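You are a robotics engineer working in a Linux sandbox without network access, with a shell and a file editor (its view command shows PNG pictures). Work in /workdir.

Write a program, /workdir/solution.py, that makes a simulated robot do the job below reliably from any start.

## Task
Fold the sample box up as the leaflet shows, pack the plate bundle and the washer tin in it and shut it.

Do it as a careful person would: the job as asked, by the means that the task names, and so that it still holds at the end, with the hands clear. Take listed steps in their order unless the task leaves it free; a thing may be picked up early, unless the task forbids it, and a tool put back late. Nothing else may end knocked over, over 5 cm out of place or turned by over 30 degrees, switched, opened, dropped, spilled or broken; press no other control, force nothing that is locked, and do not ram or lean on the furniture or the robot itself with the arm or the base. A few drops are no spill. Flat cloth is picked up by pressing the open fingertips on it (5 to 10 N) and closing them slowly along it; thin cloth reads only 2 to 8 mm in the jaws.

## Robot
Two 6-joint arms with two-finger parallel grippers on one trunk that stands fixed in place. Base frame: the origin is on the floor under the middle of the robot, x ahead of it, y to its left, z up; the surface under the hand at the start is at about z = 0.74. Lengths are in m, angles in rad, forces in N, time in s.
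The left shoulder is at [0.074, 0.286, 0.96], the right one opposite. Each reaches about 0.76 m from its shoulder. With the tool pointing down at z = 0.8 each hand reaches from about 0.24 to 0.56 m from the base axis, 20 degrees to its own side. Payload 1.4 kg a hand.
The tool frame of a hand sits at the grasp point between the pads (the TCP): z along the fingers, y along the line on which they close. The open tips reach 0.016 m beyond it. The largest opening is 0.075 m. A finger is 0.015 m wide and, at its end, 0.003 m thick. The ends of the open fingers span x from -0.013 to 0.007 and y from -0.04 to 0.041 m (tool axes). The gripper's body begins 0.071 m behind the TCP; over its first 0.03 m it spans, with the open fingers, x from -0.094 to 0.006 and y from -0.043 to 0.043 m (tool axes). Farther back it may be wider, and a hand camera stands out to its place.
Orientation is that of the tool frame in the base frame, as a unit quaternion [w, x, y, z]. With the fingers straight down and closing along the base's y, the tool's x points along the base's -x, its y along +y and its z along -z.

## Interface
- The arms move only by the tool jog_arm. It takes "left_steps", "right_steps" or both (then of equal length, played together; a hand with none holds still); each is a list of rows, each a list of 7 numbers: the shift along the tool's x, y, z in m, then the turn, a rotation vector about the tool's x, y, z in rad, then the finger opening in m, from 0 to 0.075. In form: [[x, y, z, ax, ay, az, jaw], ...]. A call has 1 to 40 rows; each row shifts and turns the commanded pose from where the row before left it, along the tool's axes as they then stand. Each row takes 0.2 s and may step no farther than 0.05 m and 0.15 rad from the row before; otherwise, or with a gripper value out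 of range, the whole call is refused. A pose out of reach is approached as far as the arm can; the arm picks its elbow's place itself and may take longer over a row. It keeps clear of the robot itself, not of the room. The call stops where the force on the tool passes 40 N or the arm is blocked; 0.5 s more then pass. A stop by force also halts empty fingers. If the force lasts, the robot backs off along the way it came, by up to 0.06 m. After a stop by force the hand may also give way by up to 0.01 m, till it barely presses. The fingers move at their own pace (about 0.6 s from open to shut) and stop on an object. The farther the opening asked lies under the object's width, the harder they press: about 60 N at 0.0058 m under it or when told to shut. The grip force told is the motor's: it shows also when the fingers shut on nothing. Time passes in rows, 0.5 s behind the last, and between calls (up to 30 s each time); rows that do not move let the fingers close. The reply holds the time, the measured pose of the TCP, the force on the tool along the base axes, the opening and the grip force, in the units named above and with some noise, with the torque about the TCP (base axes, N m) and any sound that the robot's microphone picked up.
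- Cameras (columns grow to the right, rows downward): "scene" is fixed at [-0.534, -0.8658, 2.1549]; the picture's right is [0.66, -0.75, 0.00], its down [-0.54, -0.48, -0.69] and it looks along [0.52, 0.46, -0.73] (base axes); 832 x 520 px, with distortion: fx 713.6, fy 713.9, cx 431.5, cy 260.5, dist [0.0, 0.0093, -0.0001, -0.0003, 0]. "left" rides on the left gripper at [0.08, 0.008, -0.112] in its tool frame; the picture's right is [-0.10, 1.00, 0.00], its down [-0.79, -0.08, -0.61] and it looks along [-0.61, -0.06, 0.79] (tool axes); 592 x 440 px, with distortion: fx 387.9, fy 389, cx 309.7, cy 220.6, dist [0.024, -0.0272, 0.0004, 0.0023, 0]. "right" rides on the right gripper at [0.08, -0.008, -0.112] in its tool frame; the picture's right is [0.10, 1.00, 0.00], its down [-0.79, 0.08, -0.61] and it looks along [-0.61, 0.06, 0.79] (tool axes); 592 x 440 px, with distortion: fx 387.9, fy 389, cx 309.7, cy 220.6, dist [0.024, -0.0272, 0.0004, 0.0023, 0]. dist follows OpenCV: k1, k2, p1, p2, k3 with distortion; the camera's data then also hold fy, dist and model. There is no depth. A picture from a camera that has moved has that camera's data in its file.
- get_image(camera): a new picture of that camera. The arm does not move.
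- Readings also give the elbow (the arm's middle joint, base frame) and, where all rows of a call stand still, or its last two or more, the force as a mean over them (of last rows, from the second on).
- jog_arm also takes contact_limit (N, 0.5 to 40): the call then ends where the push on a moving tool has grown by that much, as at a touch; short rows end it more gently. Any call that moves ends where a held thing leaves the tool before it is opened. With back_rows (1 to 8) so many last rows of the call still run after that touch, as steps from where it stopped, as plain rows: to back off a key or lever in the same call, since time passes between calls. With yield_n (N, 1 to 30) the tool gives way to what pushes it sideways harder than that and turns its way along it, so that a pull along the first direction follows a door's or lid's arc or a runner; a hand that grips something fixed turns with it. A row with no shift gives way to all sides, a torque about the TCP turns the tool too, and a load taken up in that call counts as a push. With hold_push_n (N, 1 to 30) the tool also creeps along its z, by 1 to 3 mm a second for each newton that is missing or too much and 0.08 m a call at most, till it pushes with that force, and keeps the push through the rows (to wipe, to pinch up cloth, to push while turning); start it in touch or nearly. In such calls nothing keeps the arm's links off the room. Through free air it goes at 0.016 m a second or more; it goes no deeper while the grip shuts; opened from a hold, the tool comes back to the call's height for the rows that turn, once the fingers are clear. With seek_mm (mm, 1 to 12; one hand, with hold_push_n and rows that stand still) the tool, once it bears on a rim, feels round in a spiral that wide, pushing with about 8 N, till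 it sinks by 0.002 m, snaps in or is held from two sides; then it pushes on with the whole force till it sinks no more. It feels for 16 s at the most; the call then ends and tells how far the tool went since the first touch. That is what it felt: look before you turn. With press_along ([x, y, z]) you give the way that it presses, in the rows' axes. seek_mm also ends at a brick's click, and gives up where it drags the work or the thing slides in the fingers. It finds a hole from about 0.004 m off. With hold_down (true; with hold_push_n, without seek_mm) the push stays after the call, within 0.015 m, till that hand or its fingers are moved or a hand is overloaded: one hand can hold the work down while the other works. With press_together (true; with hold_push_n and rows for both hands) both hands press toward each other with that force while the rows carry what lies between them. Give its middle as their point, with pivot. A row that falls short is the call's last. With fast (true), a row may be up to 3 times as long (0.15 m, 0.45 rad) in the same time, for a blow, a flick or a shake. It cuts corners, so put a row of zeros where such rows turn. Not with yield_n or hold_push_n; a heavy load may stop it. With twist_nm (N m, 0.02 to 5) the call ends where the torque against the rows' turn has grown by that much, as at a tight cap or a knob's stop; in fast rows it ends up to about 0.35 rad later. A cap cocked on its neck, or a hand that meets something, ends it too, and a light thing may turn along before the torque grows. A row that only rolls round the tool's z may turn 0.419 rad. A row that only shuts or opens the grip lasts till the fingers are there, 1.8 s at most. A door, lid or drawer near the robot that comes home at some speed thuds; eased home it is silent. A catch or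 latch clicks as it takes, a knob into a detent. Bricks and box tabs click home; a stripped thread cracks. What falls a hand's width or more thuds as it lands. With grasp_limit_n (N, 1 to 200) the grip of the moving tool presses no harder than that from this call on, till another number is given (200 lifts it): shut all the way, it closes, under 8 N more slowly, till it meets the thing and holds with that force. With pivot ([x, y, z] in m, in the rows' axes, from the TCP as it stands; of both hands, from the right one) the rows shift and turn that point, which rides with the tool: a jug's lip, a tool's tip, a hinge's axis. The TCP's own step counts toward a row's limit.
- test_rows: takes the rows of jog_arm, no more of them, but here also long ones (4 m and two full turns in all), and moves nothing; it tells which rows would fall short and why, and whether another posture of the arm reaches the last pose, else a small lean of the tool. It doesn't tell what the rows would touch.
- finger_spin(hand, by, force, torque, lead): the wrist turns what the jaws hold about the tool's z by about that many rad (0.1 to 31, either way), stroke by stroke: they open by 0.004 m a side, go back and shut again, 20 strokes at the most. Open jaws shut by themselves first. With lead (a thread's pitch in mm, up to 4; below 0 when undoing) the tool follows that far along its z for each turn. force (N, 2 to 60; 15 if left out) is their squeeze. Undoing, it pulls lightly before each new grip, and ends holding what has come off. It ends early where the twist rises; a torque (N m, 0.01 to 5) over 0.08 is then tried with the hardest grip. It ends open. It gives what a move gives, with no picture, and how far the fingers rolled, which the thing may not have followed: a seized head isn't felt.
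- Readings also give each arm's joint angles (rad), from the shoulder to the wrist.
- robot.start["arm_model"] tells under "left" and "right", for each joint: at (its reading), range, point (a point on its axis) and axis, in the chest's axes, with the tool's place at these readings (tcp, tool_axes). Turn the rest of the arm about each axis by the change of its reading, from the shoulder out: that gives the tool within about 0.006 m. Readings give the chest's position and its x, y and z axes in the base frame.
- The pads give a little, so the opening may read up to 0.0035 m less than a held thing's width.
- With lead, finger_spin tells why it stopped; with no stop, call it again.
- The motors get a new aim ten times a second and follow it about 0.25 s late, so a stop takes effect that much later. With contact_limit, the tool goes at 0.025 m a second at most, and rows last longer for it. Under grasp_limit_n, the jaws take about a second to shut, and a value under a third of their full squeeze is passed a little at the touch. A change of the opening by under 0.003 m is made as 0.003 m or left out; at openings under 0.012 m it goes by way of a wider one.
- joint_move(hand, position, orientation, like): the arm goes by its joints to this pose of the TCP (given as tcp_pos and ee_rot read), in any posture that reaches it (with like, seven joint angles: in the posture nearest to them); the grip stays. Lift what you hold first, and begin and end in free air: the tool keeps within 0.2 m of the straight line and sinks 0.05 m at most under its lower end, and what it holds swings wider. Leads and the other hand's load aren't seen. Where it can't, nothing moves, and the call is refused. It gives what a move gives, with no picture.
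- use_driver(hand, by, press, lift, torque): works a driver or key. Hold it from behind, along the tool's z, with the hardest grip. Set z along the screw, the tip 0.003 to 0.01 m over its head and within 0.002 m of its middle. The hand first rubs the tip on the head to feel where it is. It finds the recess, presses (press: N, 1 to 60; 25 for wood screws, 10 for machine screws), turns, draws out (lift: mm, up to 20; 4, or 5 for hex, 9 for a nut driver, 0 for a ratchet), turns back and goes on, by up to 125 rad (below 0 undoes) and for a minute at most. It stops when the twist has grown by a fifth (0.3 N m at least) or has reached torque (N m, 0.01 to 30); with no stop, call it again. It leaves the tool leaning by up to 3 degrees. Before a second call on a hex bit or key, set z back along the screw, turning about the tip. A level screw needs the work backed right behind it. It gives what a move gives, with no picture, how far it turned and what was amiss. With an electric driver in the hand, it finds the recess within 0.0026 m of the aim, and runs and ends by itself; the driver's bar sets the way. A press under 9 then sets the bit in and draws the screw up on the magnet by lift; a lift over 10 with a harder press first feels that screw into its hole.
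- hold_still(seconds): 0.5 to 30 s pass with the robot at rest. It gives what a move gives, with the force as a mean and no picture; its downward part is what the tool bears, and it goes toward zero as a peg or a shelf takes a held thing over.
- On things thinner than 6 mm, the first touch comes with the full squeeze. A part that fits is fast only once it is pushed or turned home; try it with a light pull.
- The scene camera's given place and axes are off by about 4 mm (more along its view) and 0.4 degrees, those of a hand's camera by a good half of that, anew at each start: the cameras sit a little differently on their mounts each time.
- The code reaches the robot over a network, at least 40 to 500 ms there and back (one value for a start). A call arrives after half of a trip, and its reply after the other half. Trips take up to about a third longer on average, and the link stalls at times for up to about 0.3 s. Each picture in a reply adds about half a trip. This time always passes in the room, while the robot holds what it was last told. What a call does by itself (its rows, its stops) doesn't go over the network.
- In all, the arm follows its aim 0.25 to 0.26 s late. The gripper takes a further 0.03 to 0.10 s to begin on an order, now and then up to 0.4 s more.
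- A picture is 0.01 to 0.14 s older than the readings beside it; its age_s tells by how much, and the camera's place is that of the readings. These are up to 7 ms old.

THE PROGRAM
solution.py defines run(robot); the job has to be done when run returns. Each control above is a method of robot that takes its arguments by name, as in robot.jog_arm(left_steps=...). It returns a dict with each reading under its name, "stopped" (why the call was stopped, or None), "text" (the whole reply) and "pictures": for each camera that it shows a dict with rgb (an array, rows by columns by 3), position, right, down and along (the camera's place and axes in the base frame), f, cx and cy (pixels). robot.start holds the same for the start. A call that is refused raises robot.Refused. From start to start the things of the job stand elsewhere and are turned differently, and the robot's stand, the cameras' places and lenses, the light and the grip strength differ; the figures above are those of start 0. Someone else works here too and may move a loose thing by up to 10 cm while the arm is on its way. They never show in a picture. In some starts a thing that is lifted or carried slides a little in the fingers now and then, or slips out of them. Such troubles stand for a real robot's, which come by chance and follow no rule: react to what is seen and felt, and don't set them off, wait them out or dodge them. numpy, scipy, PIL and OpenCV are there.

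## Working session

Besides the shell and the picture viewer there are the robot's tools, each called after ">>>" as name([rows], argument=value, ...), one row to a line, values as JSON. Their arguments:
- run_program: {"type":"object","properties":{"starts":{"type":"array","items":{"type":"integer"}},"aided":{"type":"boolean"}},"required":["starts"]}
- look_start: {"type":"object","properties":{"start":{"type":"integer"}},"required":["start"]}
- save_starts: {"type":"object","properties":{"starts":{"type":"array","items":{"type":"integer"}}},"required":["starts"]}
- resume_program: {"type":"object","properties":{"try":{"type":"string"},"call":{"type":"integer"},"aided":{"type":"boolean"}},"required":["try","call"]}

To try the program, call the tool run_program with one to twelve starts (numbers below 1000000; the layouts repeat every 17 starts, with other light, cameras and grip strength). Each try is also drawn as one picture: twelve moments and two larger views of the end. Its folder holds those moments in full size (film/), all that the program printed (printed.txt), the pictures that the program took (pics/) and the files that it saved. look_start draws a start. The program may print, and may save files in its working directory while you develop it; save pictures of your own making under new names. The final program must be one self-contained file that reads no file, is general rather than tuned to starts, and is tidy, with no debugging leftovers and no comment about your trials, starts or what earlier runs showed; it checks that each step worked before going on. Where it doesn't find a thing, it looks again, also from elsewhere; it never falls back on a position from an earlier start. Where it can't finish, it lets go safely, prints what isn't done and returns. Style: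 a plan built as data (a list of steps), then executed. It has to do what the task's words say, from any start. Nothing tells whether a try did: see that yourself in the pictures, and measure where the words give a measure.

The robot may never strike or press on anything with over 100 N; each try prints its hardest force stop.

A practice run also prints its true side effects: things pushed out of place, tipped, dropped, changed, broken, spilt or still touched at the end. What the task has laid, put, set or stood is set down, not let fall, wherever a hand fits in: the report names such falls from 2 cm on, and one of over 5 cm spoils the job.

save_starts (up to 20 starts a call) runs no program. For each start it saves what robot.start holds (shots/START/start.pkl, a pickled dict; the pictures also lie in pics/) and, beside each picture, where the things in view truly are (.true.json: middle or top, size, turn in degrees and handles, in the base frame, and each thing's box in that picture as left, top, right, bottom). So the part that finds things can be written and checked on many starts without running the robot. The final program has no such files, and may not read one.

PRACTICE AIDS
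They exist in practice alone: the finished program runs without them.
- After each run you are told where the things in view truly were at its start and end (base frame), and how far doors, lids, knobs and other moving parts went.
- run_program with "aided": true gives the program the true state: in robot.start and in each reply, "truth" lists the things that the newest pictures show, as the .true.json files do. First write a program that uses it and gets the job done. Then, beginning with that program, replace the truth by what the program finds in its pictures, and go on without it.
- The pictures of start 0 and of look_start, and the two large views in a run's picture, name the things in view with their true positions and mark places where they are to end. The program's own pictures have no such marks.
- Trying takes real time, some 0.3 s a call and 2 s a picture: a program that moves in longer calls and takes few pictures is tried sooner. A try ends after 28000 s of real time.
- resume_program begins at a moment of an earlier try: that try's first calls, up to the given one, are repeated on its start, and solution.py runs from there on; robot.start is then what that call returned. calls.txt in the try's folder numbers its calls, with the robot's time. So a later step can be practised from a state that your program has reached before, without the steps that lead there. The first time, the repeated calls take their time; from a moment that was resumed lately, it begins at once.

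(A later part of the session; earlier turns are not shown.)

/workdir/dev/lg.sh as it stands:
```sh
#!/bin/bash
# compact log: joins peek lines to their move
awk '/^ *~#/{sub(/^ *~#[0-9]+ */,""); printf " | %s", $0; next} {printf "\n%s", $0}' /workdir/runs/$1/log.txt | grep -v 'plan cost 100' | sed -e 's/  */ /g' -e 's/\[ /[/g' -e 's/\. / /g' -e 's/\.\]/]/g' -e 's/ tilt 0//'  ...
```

>>> run_program(starts=[15,2,4,5,8,10,11,20], aided=true)

```text
start 15: the program ran to its end; ended at 673 s after 235 calls; force stops 0; side effects: none; picture: runs/098_start15/film.png
truly, at the start (base frame, m): sample box middle [0.326, 0.072, 0.741], turned -3.0 degrees; plate bundle middle [0.261, -0.228, 0.748], turned -57.0 degrees; sample box inside top [0.326, 0.074, 0.743], turned -3.0 degrees; washer tin middle [0.406, -0.211, 0.748], turned -77.0 degrees; sample box back wall middle [0.332, 0.181, 0.741], turned to -0.0 degrees (shut 90.0, open 0.0); sample box left side middle [0.212, 0.079, 0.741], turned to -0.0 degrees (shut 90.0, open 0.0); sample box right side middle [0.44, 0.065, 0.741], turned to -0.0 degrees (shut 90.0, open 0.0); sample box front wall middle [0.32, -0.037, 0.741], turned to -0.0 degrees (shut 90.0, open 0.0); sample box inner wall middle [0.316, -0.098, 0.741], turned to 0.0 degrees (shut 90.0, open 0.0); sample box left back ear middle [0.218, 0.186, 0.741], turned to 0.0 degrees (shut 90.0, open 0.0); sample box wall top middle [0.318, -0.068, 0.741], turned to -0.0 degrees (shut 90.0, open 0.0); sample box right back ear middle [0.446, 0.173, 0.741], turned to 0.0 degrees (shut 90.0, open 0.0); sample box left front ear middle [0.206, -0.029, 0.741], turned to -0.0 degrees (shut 90.0, open 0.0); sample box right front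 ear middle [0.433, -0.042, 0.741], turned to -0.0 degrees (shut 90.0, open 0.0); sample box lid middle [0.338, 0.285, 0.741], turned to 0.0 degrees (shut 90.0, open 0.0); folding leaflet middle [0.588, 0.147, 0.873], turned -96.0 degrees
truly, at the end (base frame, m): sample box middle [0.39, -0.19, 0.742], turned 20.0 degrees; plate bundle middle [0.362, -0.474, 0.748], turned -56.0 degrees; sample box inside top [0.39, -0.189, 0.743], turned 20.0 degrees; washer tin middle [0.505, -0.434, 0.748], turned -77.0 degrees; sample box left front ear middle [0.343, -0.322, 0.769], turned to -1.0 degrees (shut 90.0, open 0.0); folded work shirt middle [0.34, 0.646, 0.769], turned -89.0 degrees; sample box inner wall middle [0.449, -0.35, 0.742], turned to 0.1 degrees (shut 90.0, open 0.0); sample box wall top middle [0.438, -0.322, 0.742], turned to 0.1 degrees (shut 90.0, open 0.0); sample box front wall middle [0.428, -0.293, 0.742], turned to 0.3 degrees (shut 90.0, open 0.0); sample box left side middle [0.306, -0.221, 0.769], turned to 83.5 degrees (shut 90.0, open 0.0); sample box right front ear middle [0.518, -0.258, 0.767], turned to -10.1 degrees (shut 90.0, open 0.0); sample box right side middle [0.477, -0.159, 0.769], turned to 78.4 degrees (shut 90.0, open 0.0); sample box left back ear middle [0.27, -0.12, 0.77], turned to 0.5 degrees (shut 90.0, open 0.0)
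truly, parts that move: sample box back wall turns from 90 (shut) to 0 (open) degrees: -0 at the start, -1.3 to 13.5 on the way, -1.2 at the end; sample box left side turns from 90 (shut) to 0 (open) degrees: -0 at the start, -0 to 141.3 on the way, 83.5 at the end; sample box right side turns from 90 (shut) to 0 (open) degrees: -0 at the start, -0 to 147.1 on the way, 78.4 at the end; sample box front wall turns from 90 (shut) to 0 (open) degrees: -0 at the start, -0.1 to 2.6 on the way, 0.3 at the end; sample box inner wall turns from 90 (shut) to 0 (open) degrees: 0 at the start, 0 to 0.1 on the way, 0.1 at the end; sample box left back ear turns from 90 (shut) to 0 (open) degrees: 0 at the start, -10.6 to 1.3 on the way, 0.5 at the end; sample box wall top turns from 90 (shut) to 0 (open) degrees: -0 at the start, -0 to 0.1 on the way, 0.1 at the end; sample box right back ear turns from 90 (shut) to 0 (open) degrees: 0 at the start, -25.4 to 158.1 on the way, 88.9 at the end
END turn the near back ear in

start 2: the program ran to its end; ended at 1200 s after 408 calls; force stops 0; side effects: none; picture: runs/098_start2/film.png
truly, at the start (base frame, m): sample box middle [0.455, 0.213, 0.741], turned -158.0 degrees; plate bundle middle [0.398, -0.156, 0.748], turned -54.0 degrees; sample box inside top [0.456, 0.211, 0.743], turned -158.0 degrees; washer tin middle [0.525, -0.202, 0.748], turned -101.0 degrees; sample box right side middle [0.349, 0.171, 0.741], turned to -0.0 degrees (shut 90.0, open 0.0); sample box right front ear middle [0.31, 0.271, 0.741], turned to -0.0 degrees (shut 90.0, open 0.0); sample box front wall middle [0.415, 0.315, 0.741], turned to -0.0 degrees (shut 90.0, open 0.0); sample box wall top middle [0.404, 0.343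, 0.741], turned to -0.0 degrees (shut 90.0, open 0.0); sample box right back ear middle [0.389, 0.071, 0.741], turned to 0.0 degrees (shut 90.0, open 0.0); sample box inner wall middle [0.392, 0.372, 0.741], turned to -0.0 degrees (shut 90.0, open 0.0); sample box back wall middle [0.495, 0.111, 0.741], turned to -0.0 degrees (shut 90.0, open 0.0); sample box left side middle [0.561, 0.255, 0.741], turned to -0.0 degrees (shut 90.0, open 0.0); sample box left front ear middle [0.522, 0.355, 0.741], turned to -0.0 degrees (shut 90.0, open 0.0); sample box right lid wing middle [0.439, -0.026, 0.741], turned to 0.0 degrees (shut 90.0, open 0.0); sample box left back ear middle [0.601, 0.155, 0.741], turned to 0.0 degrees (shut 90.0, open 0.0); sample box lid middle [0.534, 0.015, 0.741], turned to 0.0 degrees (shut 90.0, open 0.0)
truly, at the end (base frame, m): sample box middle [0.426, 0.103, 0.741], turned -172.0 degrees; folded work shirt middle [0.49, 0.646, 0.769], turned -89.0 degrees; folded work shirt middle [0.507, 0.651, 0.749], turned -91.0 degrees; sample box wall top middle [0.415, 0.181, 0.797], turned to 89.5 degrees (shut 90.0, open 0.0); sample box front wall middle [0.415, 0.184, 0.769], turned to 89.5 degrees (shut 90.0, open 0.0); sample box right front ear middle [0.358, 0.173, 0.769], turned to 89.6 degrees (shut 90.0, open 0.0); sample box inner wall middle [0.415, 0.177, 0.769], turned to 89.7 degrees (shut 90.0, open 0.0)
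truly, parts that move: sample box right side turns from 90 (shut) to 0 (open) degrees: -0 at the start, -0.1 to 138.9 on the way, 90 at the end; sample box right front ear turns from 90 (shut) to 0 (open) degrees: -0 at the start, -8.6 to 158.2 on the way, 89.6 at the end; sample box front wall turns from 90 (shut) to 0 (open) degrees: -0 at the start, -0.1 to 90.5 on the way, 89.5 at the end; sample box wall top turns from 90 (shut) to 0 (open) degrees: -0 at the start, -0 to 96.2 on the way, 89.5 at the end; sample box right back ear turns from 90 (shut) to 0 (open) degrees: 0 at the start, -8.6 to 160.7 on the way, 89.5 at the end; sample box inner wall turns from 90 (shut) to 0 (open) degrees: -0 at the start, -0 to 108.4 on the way, 89.7 at the end; sample box back wall turns from 90 (shut) to 0 (open) degrees: -0 at the start, -2.6 to 90.4 on the way, 87.9 at the end; sample box left side turns from 90 (shut) to 0 (open) degrees: -0 at the start, -0 to 141.3 on the way, 89.7 at the end
END None

start 4: the program ran to its end; ended at 370 s after 159 calls; force stops 0; side effects: none; picture: runs/098_start4/film.png
truly, at the start (base frame, m): sample box middle [0.444, 0.135, 0.741], turned 153.0 degrees; plate bundle middle [0.378, -0.208, 0.748], turned 41.0 degrees; sample box inside top [0.444, 0.134, 0.743], turned 153.0 degrees; washer tin middle [0.493, -0.244, 0.748], turned -82.0 degrees; sample box right front ear middle [0.391, 0.283, 0.741], turned to -0.0 degrees (shut 90.0, open 0.0); ear defenders middle [0.1, -0.8, 1.001], turned 170.0 degrees; folded work shirt middle [0.49, 0.596, 0.769], turned -89.0 degrees; sample box right side middle [0.342, 0.187, 0.741], turned to -0.0 degrees (shut 90.0, open 0.0); folded work shirt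 middle [0.507, 0.601, 0.749], turned -91.0 degrees; sample box inner wall middle [0.521, 0.288, 0.741], turned to -0.0 degrees (shut 90.0, open 0.0); sample box wall top middle [0.507, 0.261, 0.741], turned to -0.0 degrees (shut 90.0, open 0.0); sample box front wall middle [0.493, 0.233, 0.741], turned to -0.0 degrees (shut 90.0, open 0.0); safety goggles middle [-0.1, -0.7, 0.997], turned -170.0 degrees; top tool cabinet drawer middle [-0.1, -0.667, 0.872], slid to 0.0 (shut 0.0, open 0.375); sample box right back ear middle [0.294, 0.091, 0.741], turned to 0.0 degrees (shut 90.0, open 0.0); sample box lid flap middle [0.304, -0.144, 0.741], turned to 0.0 degrees (shut 90.0, open 0.0)
truly, at the end (base frame, m): sample box middle [0.421, 0.084, 0.741], turned 178.0 degrees; plate bundle middle [0.375, -0.351, 0.748], turned 41.0 degrees; sample box inside top [0.421, 0.083, 0.743], turned 178.0 degrees; washer tin middle [0.563, -0.281, 0.748], turned -81.0 degrees; sample box inner wall middle [0.428, 0.255, 0.742], turned to -0.0 degrees (shut 90.0, open 0.0); ear defenders middle [0.1, -0.8, 1.001], turned 170.0 degrees; sample box wall top middle [0.426, 0.225, 0.742], turned to -0.0 degrees (shut 90.0, open 0.0); sample box lid flap middle [0.41, -0.228, 0.742], turned to 0.4 degrees (shut 90.0, open 0.0); sample box right front ear middle [0.311, 0.196, 0.742], turned to 0.1 degrees (shut 90.0, open 0.0); sample box front wall middle [0.425, 0.194, 0.742], turned to 0.1 degrees (shut 90.0, open 0.0); sample box left front ear middle [0.539, 0.188, 0.742], turned to 0.2 degrees (shut 90.0, open 0.0)
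truly, parts that move: sample box right front ear turns from 90 (shut) to 0 (open) degrees: -0 at the start, -0 to 0.1 on the way, 0.1 at the end; sample box right side turns from 90 (shut) to 0 (open) degrees: -0 at the start, -0 to 1 on the way, 0.1 at the end; sample box inner wall turns from 90 (shut) to 0 (open) degrees: -0 at the start, -0 to -0 on the way, -0 at the end; sample box wall top turns from 90 (shut) to 0 (open) degrees: -0 at the start, -0 to -0 on the way, -0 at the end; sample box front wall turns from 90 (shut) to 0 (open) degrees: -0 at the start, -0 to 0.1 on the way, 0.1 at the end; top tool cabinet drawer slides from 0 (shut) to 375 (open) mm: 0 at the start, 0 to 0 on the way, 0 at the end; sample box right back ear turns from 90 (shut) to 0 (open) degrees: 0 at the start, 0 to 0.2 on the way, 0.2 at the end; sample box lid flap turns from 90 (shut) to 0 (open) degrees: 0 at the start, 0 to 0.4 on the way, 0.4 at the end
END crack the far side

start 5: the program ran to its end; ended at 1147 s after 378 calls; force stops 0; side effects: none; picture: runs/098_start5/film.png
truly, at the start (base frame, m): sample box middle [0.5, 0.2, 0.741], turned 161.0 degrees; plate bundle middle [0.408, -0.218, 0.748], turned 44.0 degrees; sample box inside top [0.499, 0.198, 0.743], turned 161.0 degrees; washer tin middle [0.5, -0.203, 0.748], turned -92.0 degrees; sample box right back ear middle [0.357, 0.135, 0.741], turned to 0.0 degrees (shut 90.0, open 0.0); sample box right side middle [0.392, 0.236, 0.741], turned to -0.0 degrees (shut 90.0, open 0.0); sample box back wall middle [0.465, 0.096, 0.741], turned to -0.0 degrees (shut 90.0, open 0.0); sample box right lid wing middle [0.332, 0.028, 0.741], turned to 0.0 degrees (shut 90.0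, open 0.0); sample box right front ear middle [0.427, 0.338, 0.741], turned to -0.0 degrees (shut 90.0, open 0.0); sample box lid middle [0.431, -0.002, 0.741], turned to 0.0 degrees (shut 90.0, open 0.0); sample box front wall middle [0.535, 0.303, 0.741], turned to -0.0 degrees (shut 90.0, open 0.0); sample box left back ear middle [0.573, 0.061, 0.741], turned to 0.0 degrees (shut 90.0, open 0.0); sample box wall top middle [0.545, 0.332, 0.741], turned to -0.0 degrees (shut 90.0, open 0.0); sample box left side middle [0.608, 0.163, 0.741], turned to -0.0 degrees (shut 90.0, open 0.0); ear defenders middle [0.1, -0.8, 1.001], turned 170.0 degrees; sample box inner wall middle [0.555, 0.361, 0.741], turned to 0.0 degrees (shut 90.0, open 0.0)
truly, at the end (base frame, m): folded work shirt middle [0.489, 0.596, 0.769], turned -89.0 degrees; ear defenders middle [0.1, -0.8, 1.001], turned 170.0 degrees; sample box wall top middle [0.414, 0.173, 0.797], turned to 90.0 degrees (shut 90.0, open 0.0); sample box front wall middle [0.414, 0.176, 0.769], turned to 89.5 degrees (shut 90.0, open 0.0)
truly, parts that move: sample box right back ear turns from 90 (shut) to 0 (open) degrees: 0 at the start, -12.4 to 156.9 on the way, 89.5 at the end; sample box right side turns from 90 (shut) to 0 (open) degrees: -0 at the start, -0.1 to 140.7 on the way, 89.9 at the end; sample box back wall turns from 90 (shut) to 0 (open) degrees: -0 at the start, -2.7 to 90.4 on the way, 87.9 at the end; sample box right lid wing turns from 90 (shut) to 0 (open) degrees: 0 at the start, 0 to 172 on the way, 102.4 at the end; sample box right front ear turns from 90 (shut) to 0 (open) degrees: -0 at the start, -12.4 to 153.5 on the way, 89.6 at the end; sample box lid turns from 90 (shut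) to 0 (open) degrees: 0 at the start, -1.3 to 94.6 on the way, 94.6 at the end; sample box front wall turns from 90 (shut) to 0 (open) degrees: -0 at the start, -0.1 to 90.5 on the way, 89.5 at the end; sample box left back ear turns from 90 (shut) to 0 (open) degrees: 0 at the start, -10.4 to 150.8 on the way, 89.6 at the end
END None

start 8: the program ran to its end; ended at 1226 s after 389 calls; force stops 0; side effects: none; picture: runs/098_start8/film.png
truly, at the start (base frame, m): sample box middle [0.358, 0.105, 0.741], turned 162.0 degrees; plate bundle middle [0.372, -0.386, 0.748], turned 29.0 degrees; sample box inside top [0.358, 0.103, 0.743], turned 162.0 degrees; washer tin middle [0.518, -0.299, 0.748], turned -108.0 degrees; sample box right back ear middle [0.216, 0.038, 0.741], turned to 0.0 degrees (shut 90.0, open 0.0); sample box back wall middle [0.324, 0.001, 0.741], turned to -0.0 degrees (shut 90.0, open 0.0); sample box right side middle [0.249, 0.14, 0.741], turned to -0.0 degrees (shut 90.0, open 0.0); sample box right lid wing middle [0.193, -0.069, 0.741], turned to 0.0 degrees (shut 90.0, open 0.0); sample box lid middle [0.292, -0.098, 0.741], turned to -0.0 degrees (shut 90.0, open 0.0); sample box left back ear middle [0.433, -0.033, 0.741], turned to 0.0 degrees (shut 90.0, open 0.0); sample box right front ear middle [0.283, 0.242, 0.741], turned to -0.0 degrees (shut 90.0, open 0.0); sample box left side middle [0.467, 0.069, 0.741], turned to -0.0 degrees (shut 90.0, open 0.0); sample box front wall middle [0.392, 0.209, 0.741], turned to -0.0 degrees (shut 90.0, open 0.0); sample box left lid wing middle [0.389, -0.133, 0.741], turned to 0.0 degrees (shut 90.0, open 0.0); sample box wall top middle [0.401, 0.238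, 0.741], turned to -0.0 degrees (shut 90.0, open 0.0); sample box lid flap middle [0.262, -0.193, 0.741], turned to 0.0 degrees (shut 90.0, open 0.0)
truly, at the end (base frame, m): sample box middle [0.405, 0.077, 0.741], turned -179.0 degrees; folded work shirt middle [0.44, 0.496, 0.769], turned -89.0 degrees; sample box wall top middle [0.403, 0.156, 0.797], turned to 90.2 degrees (shut 90.0, open 0.0); sample box front wall middle [0.403, 0.159, 0.769], turned to 89.5 degrees (shut 90.0, open 0.0); sample box lid flap middle [0.404, 0.147, 0.767], turned to 85.2 degrees (shut 90.0, open 0.0)
truly, parts that move: sample box right back ear turns from 90 (shut) to 0 (open) degrees: 0 at the start, -12.8 to 157.3 on the way, 89.5 at the end; sample box back wall turns from 90 (shut) to 0 (open) degrees: -0 at the start, -3.4 to 90.5 on the way, 87.9 at the end; sample box right side turns from 90 (shut) to 0 (open) degrees: -0 at the start, -0.2 to 140.9 on the way, 89.7 at the end; sample box right lid wing turns from 90 (shut) to 0 (open) degrees: 0 at the start, 0 to 166.5 on the way, 98.7 at the end; sample box lid turns from 90 (shut) to 0 (open) degrees: -0 at the start, -1.3 to 94.6 on the way, 94.6 at the end; sample box left back ear turns from 90 (shut) to 0 (open) degrees: 0 at the start, -12.3 to 152.8 on the way, 90 at the end; sample box right front ear turns from 90 (shut) to 0 (open) degrees: -0 at the start, -12.9 to 154 on the way, 89.6 at the end; sample box left side turns from 90 (shut) to 0 (open) degrees: -0 at the start, -0 to 142 on the way, 90.3 at the end
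END None

start 10: the program ran to its end; ended at 1116 s after 359 calls; force stops 0; side effects: none; picture: runs/098_start10/film.png
truly, at the start (base frame, m): sample box middle [0.502, 0.142, 0.741], turned 145.0 degrees; plate bundle middle [0.371, -0.331, 0.748], turned 156.0 degrees; sample box inside top [0.501, 0.141, 0.743], turned 145.0 degrees; washer tin middle [0.507, -0.264, 0.748], turned -81.0 degrees; ear defenders middle [0.1, -0.85, 1.001], turned 170.0 degrees; folded work shirt middle [0.49, 0.546, 0.769], turned -89.0 degrees; sample box right front ear middle [0.471, 0.296, 0.741], turned to -0.0 degrees (shut 90.0, open 0.0); folded work shirt middle [0.507, 0.551, 0.749], turned -91.0 degrees; sample box right side middle [0.408, 0.208, 0.741], turned to -0.0 degrees (shut 90.0, open 0.0); sample box right back ear middle [0.346, 0.12, 0.741], turned to 0.0 degrees (shut 90.0, open 0.0); sample box front wall middle [0.565, 0.232, 0.741], turned to -0.0 degrees (shut 90.0, open 0.0); sample box wall top middle [0.583, 0.257, 0.741], turned to -0.0 degrees (shut 90.0, open 0.0); top tool cabinet drawer middle [-0.1, -0.717, 0.872], slid to 0.0 (shut 0.0, open 0.375); safety goggles middle [-0.1, -0.75, 0.997], turned -170.0 degrees; sample box inner wall middle [0.6, 0.282, 0.741], turned to -0.0 degrees (shut 90.0, open 0.0)
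truly, at the end (base frame, m): folded work shirt middle [0.49, 0.546, 0.769], turned -89.0 degrees; sample box wall top middle [0.401, 0.178, 0.797], turned to 89.6 degrees (shut 90.0, open 0.0); sample box front wall middle [0.401, 0.181, 0.769], turned to 89.5 degrees (shut 90.0, open 0.0); ear defenders middle [0.1, -0.85, 1.001], turned 170.0 degrees
truly, parts that move: sample box right front ear turns from 90 (shut) to 0 (open) degrees: -0 at the start, -13.9 to 156.6 on the way, 89.6 at the end; sample box right side turns from 90 (shut) to 0 (open) degrees: -0 at the start, -0.1 to 141.4 on the way, 89.8 at the end; sample box right back ear turns from 90 (shut) to 0 (open) degrees: 0 at the start, -13.9 to 158.7 on the way, 89.5 at the end; sample box front wall turns from 90 (shut) to 0 (open) degrees: -0 at the start, -0.1 to 90.5 on the way, 89.5 at the end; sample box wall top turns from 90 (shut) to 0 (open) degrees: -0 at the start, -0 to 96.5 on the way, 89.6 at the end; top tool cabinet drawer slides from 0 (shut) to 375 (open) mm: 0 at the start, 0 to 0 on the way, 0 at the end; sample box inner wall turns from 90 (shut) to 0 (open) degrees: -0 at the start, -0 to 108.3 on the way, 89.7 at the end; sample box back wall turns from 90 (shut) to 0 (open) degrees: -0 at the start, -3 to 90.4 on the way, 87.9 at the end
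END None

start 11: the program ran to its end; ended at 1051 s after 318 calls; force stops 0; side effects: none; picture: runs/098_start11/film.png
truly, at the start (base frame, m): sample box middle [0.434, 0.087, 0.741], turned -180.0 degrees; plate bundle middle [0.375, -0.301, 0.748], turned -54.0 degrees; sample box inside top [0.434, 0.085, 0.743], turned -180.0 degrees; washer tin middle [0.567, -0.323, 0.748], turned -119.0 degrees; folded work shirt middle [0.49, 0.546, 0.769], turned -89.0 degrees; sample box inner wall middle [0.434, 0.257, 0.741], turned to -0.0 degrees (shut 90.0, open 0.0); sample box right front ear middle [0.32, 0.194, 0.741], turned to -0.0 degrees (shut 90.0, open 0.0); folded work shirt middle [0.507, 0.551, 0.749], turned -91.0 degrees; sample box wall top middle [0.434, 0.227, 0.741], turned to -0.0 degrees (shut 90.0, open 0.0); sample box front wall middle [0.434, 0.196, 0.741], turned to -0.0 degrees (shut 90.0, open 0.0); top tool cabinet drawer middle [-0.1, -0.717, 0.872], slid to 0.0 (shut 0.0, open 0.375); sample box lid flap middle [0.435, -0.226, 0.741], turned to 0.0 degrees (shut 90.0, open 0.0); sample box right side middle [0.32, 0.087, 0.741], turned to -0.0 degrees (shut 90.0, open 0.0); sample box left front ear middle [0.548, 0.195, 0.741], turned to -0.0 degrees (shut 90.0, open 0.0); second tool cabinet drawer middle [-0.1, -0.717, 0.779], slid to 0.0 (shut 0.0, open 0.375); sample box right lid wing middle [0.331, -0.13, 0.741], turned to 0.0 degrees (shut 90.0, open 0.0)
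truly, at the end (base frame, m): folded work shirt middle [0.49, 0.546, 0.769], turned -89.0 degrees; folded work shirt middle [0.507, 0.551, 0.749], turned -91.0 degrees; sample box wall top middle [0.412, 0.174, 0.797], turned to 90.1 degrees (shut 90.0, open 0.0); sample box front wall middle [0.412, 0.177, 0.769], turned to 89.5 degrees (shut 90.0, open 0.0); sample box inner wall middle [0.412, 0.17, 0.769], turned to 89.1 degrees (shut 90.0, open 0.0)
truly, parts that move: sample box inner wall turns from 90 (shut) to 0 (open) degrees: -0 at the start, -0 to 107.9 on the way, 89.1 at the end; sample box right front ear turns from 90 (shut) to 0 (open) degrees: -0 at the start, -9 to 154.6 on the way, 89.6 at the end; sample box wall top turns from 90 (shut) to 0 (open) degrees: -0 at the start, -0 to 96.2 on the way, 90.1 at the end; sample box front wall turns from 90 (shut) to 0 (open) degrees: -0 at the start, -0.1 to 90.5 on the way, 89.5 at the end; top tool cabinet drawer slides from 0 (shut) to 375 (open) mm: 0 at the start, 0 to 0 on the way, 0 at the end; sample box lid flap turns from 90 (shut) to 0 (open) degrees: 0 at the start, 0 to 119.9 on the way, 85.2 at the end; sample box right side turns from 90 (shut) to 0 (open) degrees: -0 at the start, -0 to 139.1 on the way, 90 at the end; sample box left front ear turns from 90 (shut) to 0 (open) degrees: -0 at the start, -11.7 to 154.9 on the way, 89.6 at the end
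END None

start 20: the program ran to its end; ended at 1180 s after 368 calls; force stops 0; side effects: none; picture: runs/098_start20/film.png
truly, at the start (base frame, m): sample box middle [0.407, -0.065, 0.741], turned 42.0 degrees; plate bundle middle [0.365, -0.323, 0.748], turned 16.0 degrees; sample box inside top [0.406, -0.063, 0.743], turned 42.0 degrees; washer tin middle [0.517, -0.332, 0.748], turned -102.0 degrees; folded work shirt middle [0.44, 0.496, 0.769], turned -89.0 degrees; folded work shirt middle [0.457, 0.501, 0.749], turned -91.0 degrees; sample box left front ear middle [0.396, -0.221, 0.741], turned to -0.0 degrees (shut 90.0, open 0.0); sample box left side middle [0.323, -0.142, 0.741], turned to 0.0 degrees (shut 90.0, open 0.0); sample box right lid wing middle [0.337, 0.165, 0.741], turned to 0.0 degrees (shut 90.0, open 0.0); sample box lid flap middle [0.196, 0.166, 0.741], turned to 0.0 degrees (shut 90.0, open 0.0); sample box left back ear middle [0.25, -0.062, 0.741], turned to 0.0 degrees (shut 90.0, open 0.0); sample box front wall middle [0.481, -0.145, 0.741], turned to -0.0 degrees (shut 90.0, open 0.0); sample box lid middle [0.263, 0.093, 0.741], turned to -0.0 degrees (shut 90.0, open 0.0); sample box wall top middle [0.502, -0.168, 0.741], turned to -0.0 degrees (shut 90.0, open 0.0); sample box inner wall middle [0.522, -0.19, 0.741], turned to 0.0 degrees (shut 90.0, open 0.0); sample box right back ear middle [0.419, 0.092, 0.741], turned to 0.0 degrees (shut 90.0, open 0.0)
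truly, at the end (base frame, m): sample box middle [0.421, -0.099, 0.741], turned 4.0 degrees; folded work shirt middle [0.44, 0.496, 0.769], turned -89.0 degrees; sample box wall top middle [0.427, -0.177, 0.797], turned to 90.1 degrees (shut 90.0, open 0.0); sample box front wall middle [0.427, -0.18, 0.769], turned to 89.5 degrees (shut 90.0, open 0.0); sample box inner wall middle [0.427, -0.173, 0.769], turned to 89.2 degrees (shut 90.0, open 0.0)
truly, parts that move: sample box left front ear turns from 90 (shut) to 0 (open) degrees: -0 at the start, -10.9 to 153.4 on the way, 89.6 at the end; sample box left side turns from 90 (shut) to 0 (open) degrees: 0 at the start, -0.1 to 140 on the way, 90.1 at the end; sample box right lid wing turns from 90 (shut) to 0 (open) degrees: 0 at the start, -0.2 to 172 on the way, 102.4 at the end; sample box lid flap turns from 90 (shut) to 0 (open) degrees: 0 at the start, 0 to 114.8 on the way, 85.2 at the end; sample box left back ear turns from 90 (shut) to 0 (open) degrees: 0 at the start, -10.9 to 159.1 on the way, 89.5 at the end; sample box front wall turns from 90 (shut) to 0 (open) degrees: -0 at the start, -0.1 to 90.5 on the way, 89.5 at the end; sample box lid turns from 90 (shut) to 0 (open) degrees: -0 at the start, -1.1 to 94.6 on the way, 94.6 at the end; sample box wall top turns from 90 (shut) to 0 (open) degrees: -0 at the start, -0 to 96.9 on the way, 90.1 at the end
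END None
```

```bash
cd /workdir; cat dev/sm.sh; dev/sm.sh 098_start4 098_start15 | cut -c1-200 | head -120
```

```text
#!/bin/bash
# only the eventful steps: retries, failures, mismatches
for r in "$@"; do echo -n "--- $r"; grep -E '^===|^[a-z].*: |!!|\*\*|^END|Trace|Error' /workdir/runs/$r/log.txt | awk '/^ +[a-z]+ -?[0-9]/{s="";for(i=1;i<NF;i+=2) if($(i+1)~/!!/) s=s" "$i" "$(i+1); printf " {%s}", s; next} /^===/{sub(/^=== /,""); sub(/ attempt 0/,""); gsub(/ the /," "); printf "\n%s", $0; next} {sub(/^ */,""); sub(/^[a-z ]*: /,""); printf " | %s", substr($0,1,90)}' | sed -E 's/ \| \*\* #[0-9]+ heard: click, click$//' | grep -E 'attempt|\||\{' | sed '1s/^/\n/'; echo; done | grep .
--- 098_start4
#38 60s move washer tin aside | the fingers missed the washer tin
#53 80s move washer tin aside attempt 1
#102 195s crack far side attempt 1
#116 236s crack far side attempt 2
#130 280s crack far side attempt 2
#144 323s crack far side attempt 2 | END crack the far side 370s
--- 098_start15
#168 460s turn far back ear in attempt 1
#190 518s turn near back ear in attempt 1
#201 552s turn near back ear in attempt 2
#212 590s turn near back ear in attempt 2
#223 627s turn near back ear in attempt 2 | END turn the near back ear in 673s
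```

```bash
cd /workdir; W=170 dev/lg.sh 098_start4 | sed -n '/crack the far side/,$p' | head -70; cat runs/098_start4/calls.txt | sed -n '88,100p' | cut -c1-200
```

```text
=== #87 150s crack the far side attempt 0
 plan cost 0.5 option 3 of 4 {'r': ([0.0, -0.64, -0.76], [0.0, 0.76, -0.64]), 'l': ([0.08, 0.28, -0.96], [0.27, 0.92, 0.3])} at [406.9 90.9] 1.7s
 fit #90 r 61/65 [-0.9 0 -0.3] 0.0s
 fit #91 l 27/28 [1 -0.8 0.1] 0.0s
 #92 l aim [-107.5 -30 5.4] miss [-0.1 0.6 -1.5] F [-3 0.6 17.9] w29.7
 #93 r aim [150.8 -30 1.3] miss [0.5 0.7 -2.2] F [0.4 -0.7 0.3] w44.7
 #94 r aim [141.8 -30 -0.9] miss [2.7 3.1 -1.6] F [7.8 3.1 5.1] w45.3
 #96 r aim [78.8 -30 158.1] miss [-44 5.2 -14.6] F [3.3 2.1 -0.5] w44.7
 #98 r aim [148.5 -30 113.8] miss [-2 -0.1 -1.7] F [-1.1 -1.9 -0.6] w44.7
 #99 l aim [-107.5 -30 75.4] miss [0.7 -0.3 -1.2] F [1 0.4 -0.4] w29.7
 fit #101 l 112/127 [-0.7 0.6 -0.8] 0.0s
 fit #102 r 135/146 [2.4 -1.7 -0.2] 0.0s
 #102 195s cpu17 base [407.4 90 178.9] err [-14.1 5.6 1 ]
 
=== #102 195s crack the far side attempt 1
 plan cost 1.0 option 3 of 4 {'r': ([0.06, -0.64, -0.76], [-0.08, 0.76, -0.64]), 'l': ([0.11, 0.37, -0.92], [0.26, 0.88, 0.39])} at [407.4 90 ] 1.3s
 fit #104 r 58/61 [-1.4 0.7 0 ] 0.0s
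 fit #105 l 23/23 [1.8 0.9 -0.6] 0.0s
 #106 l aim [-107.5 -30 6.1] miss [1 2.9 -2.2] F [-2.7 1 19 ] w29.7
 #107 r aim [150.8 -30 1.3] miss [-0.1 0.6 -1.4] F [0.4 0.2 0.1] w44.7
 #108 r aim [141.8 -30 -0.1] miss [2.5 2.4 -1.4] F [6.1 -0.6 0.3] w45.3
 #110 r aim [67.4 -30 170 ] miss [-43 6.6 -19.5] F [3.3 1.4 -1.2] w44.7
 #112 r aim [146.8 -30 120.3] miss [-3.6 1.2 -1.9] F [-0.1 -2.1 -0.5] w44.7
 #113 l aim [-107.5 -30 76.1] miss [0.6 0.6 -1.2] F [1.5 0 -0.8] w29.7
 fit #115 l 112/126 [-1 0.5 -0.7] 0.1s
 fit #116 r 136/146 [2.5 -1.9 -0.3] 0.1s
 #116 236s cpu19 base [407.6 89.7 179 ] err [-14 5.2 1 ]
 
=== #116 236s crack the far side attempt 2
 plan cost 1.1 option 2 of 4 {'r': ([0.0, -0.64, -0.76], [0.0, 0.76, -0.64]), 'l': ([0.08, 0.28, -0.96], [0.27, 0.92, 0.3])} at [407.6 89.7] 1.2s
 fit #118 r 59/67 [-1.1 0.5 -0.2] 0.0s
 fit #119 l 23/23 [1.7 -0.2 -0.2] 0.1s
 #120 l aim [-107.5 -0 5.4] miss [1.6 1.8 -2.2] F [-0.9 0.8 19 ] w29.7
 #121 r aim [150.8 0 1.3] miss [0.4 0.2 -2.6] F [0.6 0.3 0.4] w44.7
 #122 r aim [141.8 0 -1.4] miss [1.3 3.1 -1.3] F [7.6 3.2 6.4] w45.3
 #124 r aim [55.2 -0 179 ] miss [-40 7.1 -22.6] F [1.5 0.1 -0.7] w44.7
 #126 r aim [145.1 0 124.7] miss [-1.5 1.1 -2.7] F [-0.1 0.6 -0.7] w44.7
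 #127 l aim [-107.5 -0 75.4] miss [1 -0.7 -0.2] F [1.6 -0.4 0 ] w29.7
 fit #129 l 111/126 [-0.9 0.7 -1 ] 0.1s
 fit #130 r 134/144 [1.8 -1.4 -0.1] 0.1s
 #130 280s cpu21 base [407.4 89.4 179 ] err [-14.2 4.8 1 ]
 
=== #130 280s crack the far side attempt 2
 plan cost 1.1 option 2 of 4 {'r': ([0.0, -0.64, -0.76], [0.0, 0.76, -0.64]), 'l': ([0.11, 0.37, -0.92], [0.26, 0.88, 0.39])} at [407.4 89.4] 1.2s
 fit #132 r 58/65 [-0.1 0.4 -0.1] 0.0s
 fit #133 l 22/23 [1.4 0.1 -0.2] 0.0s
 #134 l aim [-107.5 0 6.1] miss [1.1 3.3 -2.3] F [-2.9 0.4 18.8] w29.7
 #135 r aim [150.8 0 1.3] miss [-0.1 0.9 -2.5] F [0.1 0.1 0.2] w44.7
 #136 r aim [141.8 0 -1.2] miss [1.9 2.5 -1.6] F [8.2 3.3 6.8] w45.3
 #138 r aim [55.2 -0 179.2] miss [-41.1 6 -22.3] F [1.2 1.3 -0.6] w44.7
 #140 r aim [145.1 -0 124.9] miss [-1.4 0.2 -3.6] F [-0.2 -0.5 -0.5] w44.7
 #141 l aim [-107.5 0 76.1] miss [0.3 -0.8 -1.2] F [0.7 1.3 -0.8] w29.7
 fit #143 l 111/125 [-0.9 0.9 -0.6] 0.0s
 fit #144 r 133/145 [1.5 -1.5 -0.1] 0.1s
 #144 323s cpu24 base [407.7 89.4 179 ] err [-13.9 4.9 1 ]
 
=== #144 323s crack the far side attempt 2
 plan cost 1.1 option 2 of 4 {'r': ([-0.06, -0.64, -0.76], [0.08, 0.76, -0.64]), 'l': ([0.06, 0.19, -0.98], [0.27, 0.94, 0.2])} at [407.7 89.4] 1.1s
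 fit #146 r 68/78 [-0.2 0.4 0.1] 0.1s
 fit #147 l 31/32 [0.6 -0.6 0.2] 0.1s
 #148 l aim [-107.5 0 4.6] miss [0.8 0.7 -2.5] F [-0.7 0.9 17.9] w29.7
 #149 r aim [150.8 0 1.3] miss [-1 0 -2.7] F [0.7 0.4 0.2] w44.7
 #150 r aim [141.8 0 -1.4] miss [1.7 2.1 -1.3] F [8.9 2.6 6.5] w45.6
 #152 r aim [55.2 0 178.9] miss [-42.1 6.7 -21.5] F [1.8 1.1 -1 ] w44.7
 #154 r aim [145.1 0 124.7] miss [-4.8 0.4 -3.1] F [1.5 0.2 -0.7] w44.7
 #155 l aim [-107.5 0 74.6] miss [0.9 -2.3 -2.3] F [1 -0.2 0.2] w29.7
 fit #157 l 114/128 [-0.5 1.6 -0.8] 0.1s
 fit #158 r 137/145 [0.1 -1.7 -0.3] 0.1s
 #158 365s cpu26 base [407.7 89.7 179.1] err [-13.8 5.3 1.1]
 
88 157.5 s jog_arm
89 160.2 s jog_arm
90 160.2 s get_image
91 160.4 s get_image
92 164.3 s jog_arm
93 166.6 s jog_arm
94 167.7 s jog_arm
95 168.8 s hold_still
96 175.3 s jog_arm
97 182.8 s hold_still
98 186.4 s jog_arm
99 189.4 s jog_arm
100 194.8 s jog_arm
```

```bash
cd /workdir; W=170 dev/lg.sh 098_start4 | sed -n '1,/crack the far side/p' | grep -v '^ #[0-9]* [lr] ' | head -60; for r in 2 5 8 10 11 20 15; do grep -m3 -A0 ' err ' runs/098_start$r/log.txt | tail -1 | cut -c1-120; done
```

```text
=== #2 2s find the blank attempt 0
 fit #9 r 154/159 [16.1 -3.3 0.5] 0.1s
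 fit #5 l 102/110 [20.6 12.6 -4.4] 0.1s
 fit #6 r 53/53 [-2 -0.7 -0.2] 0.0s
 fit #8 l 114/124 [-0.8 -0.4 2.1] 0.0s
 fit #5 l 101/110 [-31.5 -7.9 -4.3] 0.1s
 fit #6 r 53/53 [-8.6 -5.5 -1 ] 0.1s
 fit #8 l 115/125 [-1 -0.7 2.6] 0.1s
 fit #9 r 154/159 [4.3 -0.5 2.2] 0.1s
 fit #8 l 115/125 [-15.2 12.7 -4 ] 0.1s
 fit #5 l 102/110 [0.4 1 -0.1] 0.0s
 fit #6 r 53/53 [6.4 4.4 -1 ] 0.1s
 fit #9 r 154/159 [4.7 -0.7 1.7] 0.0s
 fit #5 l 15/169 [0 0 0] 0.1s
 fit #6 r NONE [0 0 0] 0.0s
 fit #8 l 15/116 [0 0 0] 0.1s
 fit #9 r 13/99 [0 0 0] 0.1s
 fit #9 r 33/82 [0 0 0] 0.1s
 fit #5 l 34/134 [0 0 0] 0.1s
 fit #6 r NONE [0 0 0] 0.0s
 fit #8 l 17/72 [0 0 0] 0.1s
 fit #8 l 41/189 [0 0 0] 0.1s
 fit #5 l 15/70 [0 0 0] 0.1s
 fit #6 r 21/71 [0 0 0] 0.1s
 fit #9 r 23/160 [0 0 0] 0.1s
 spot #9 plate bundle [375.6 -202.8 41.8] ([0.378, -0.208, 0.748], 41.0, 0)
 spot #9 washer tin [491 -236 0] ([0.493, -0.244, 0.748], -82.0, 0)
 fit #11 l 60/73 [-1 -6.2 3.5] 0.0s
 fit #12 r 70/86 [-1.6 0.6 1.1] 0.0s
 fit #14 l 156/166 [-2.8 -0.9 2.2] 0.0s
 fit #15 r 143/153 [1.1 -0.1 -0.3] 0.0s
 fit #17 l 112/122 [-0.1 -0.6 0.4] 0.0s
 fit #18 r 149/163 [-0.5 0.9 0.2] 0.0s
 fit #20 l 66/66 [0.3 0.1 -0.4] 0.1s
 fit #21 r 73/77 [-0.5 0.2 0.5] 0.1s
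 spot #23 plate bundle [370.9 -201.5 42.1] ([0.378, -0.208, 0.748], 41.0, 0)
 spot #25 washer tin [485.3 -235.3 0 ] ([0.493, -0.244, 0.748], -82.0, 0)
 #25 36s cpu6 base [430.1 142.6 154.2] err [-14.3 7.3 0.9]
 
edge 0.260 station [405 90 180]
=== #25 36s move the plate bundle aside attempt 0
 spot #27 plate bundle [370.3 -201.7 42.2] ([0.378, -0.208, 0.748], 41.0, 0)
 plan cost 0.0 option 0 of 96 {'r': ([-0.0, -0.0, -1.0], [0.38, 0.93, -0.0])} at [430.1 142.6] 0.1s
 spot #29 plate bundle [371.6 -201.7 42.5] ([0.378, -0.208, 0.748], 41.0, 0)
 spot #38 plate bundle [369 -345 42.5] ([0.375, -0.351, 0.748], 41.0, 0)
=== #38 60s move the washer tin aside attempt 0
 spot #40 washer tin [485.5 -235 0 ] ([0.493, -0.244, 0.748], -82.0, 0)
 plan cost 0.0 option 0 of 240 {'r': ([-0.27, -0.13, -0.96], [0.86, 0.42, -0.3])} at [430.1 142.6] 0.0s
 spot #42 washer tin [485.3 -236.8 0 ] ([0.493, -0.244, 0.748], -82.0, 0)
move the washer tin aside: the fingers missed the washer tin
 fit #52 l 162/174 [3.5 -0.6 -0.1] 0.1s
 fit #53 r 130/142 [1.3 0.6 -0.4] 0.1s
 #53 80s cpu8 base [432.5 140.3 153.8] err [-15.3 7.8 0.9]
 
=== #53 80s move the washer tin aside attempt 1
 spot #55 washer tin [460 -294.2 0 ] ([0.467, -0.3, 0.748], -81.0, 0)
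 plan cost 0.3 option 0 of 240 {'r': ([-0.18, -0.09, -0.98], [0.88, 0.43, -0.2])} at [432.5 140.3] 0.0s
 spot #57 washer tin [459.3 -293.5 0 ] ([0.467, -0.3, 0.748], -81.0, 0)
 spot #66 washer tin [554.2 -273.8 0 ] ([0.563, -0.281, 0.748], -81.0, 0)
  #64 126s cpu11  base [421.4 146.2 191.5] err [-9.7 -0.9  0.1] tilt 0
  #65 131s cpu11  base [437.8 126.6 171.9] err [-9.6  1.7  0.6] tilt 0
  #39 82s cpu10  base [406.6 101.7 172.8] err [-4.1 -7.1 -1. ] tilt 0
  #52 106s cpu11  base [449.  110.1 163.5] err [-5.5 -0.9  0.1] tilt 0
  #62 150s cpu11  base [408.4  90.5 180.2] err [-6.9  0.9  0.6] tilt 0
  #64 150s cpu17  base [394.3 -88.6  20.9] err [-10.   -2.5  -0.6] tilt 0
  #64 143s cpu18  base [327.7 -22.9  -1. ] err [4.1 0.6 0.5] tilt 0
```

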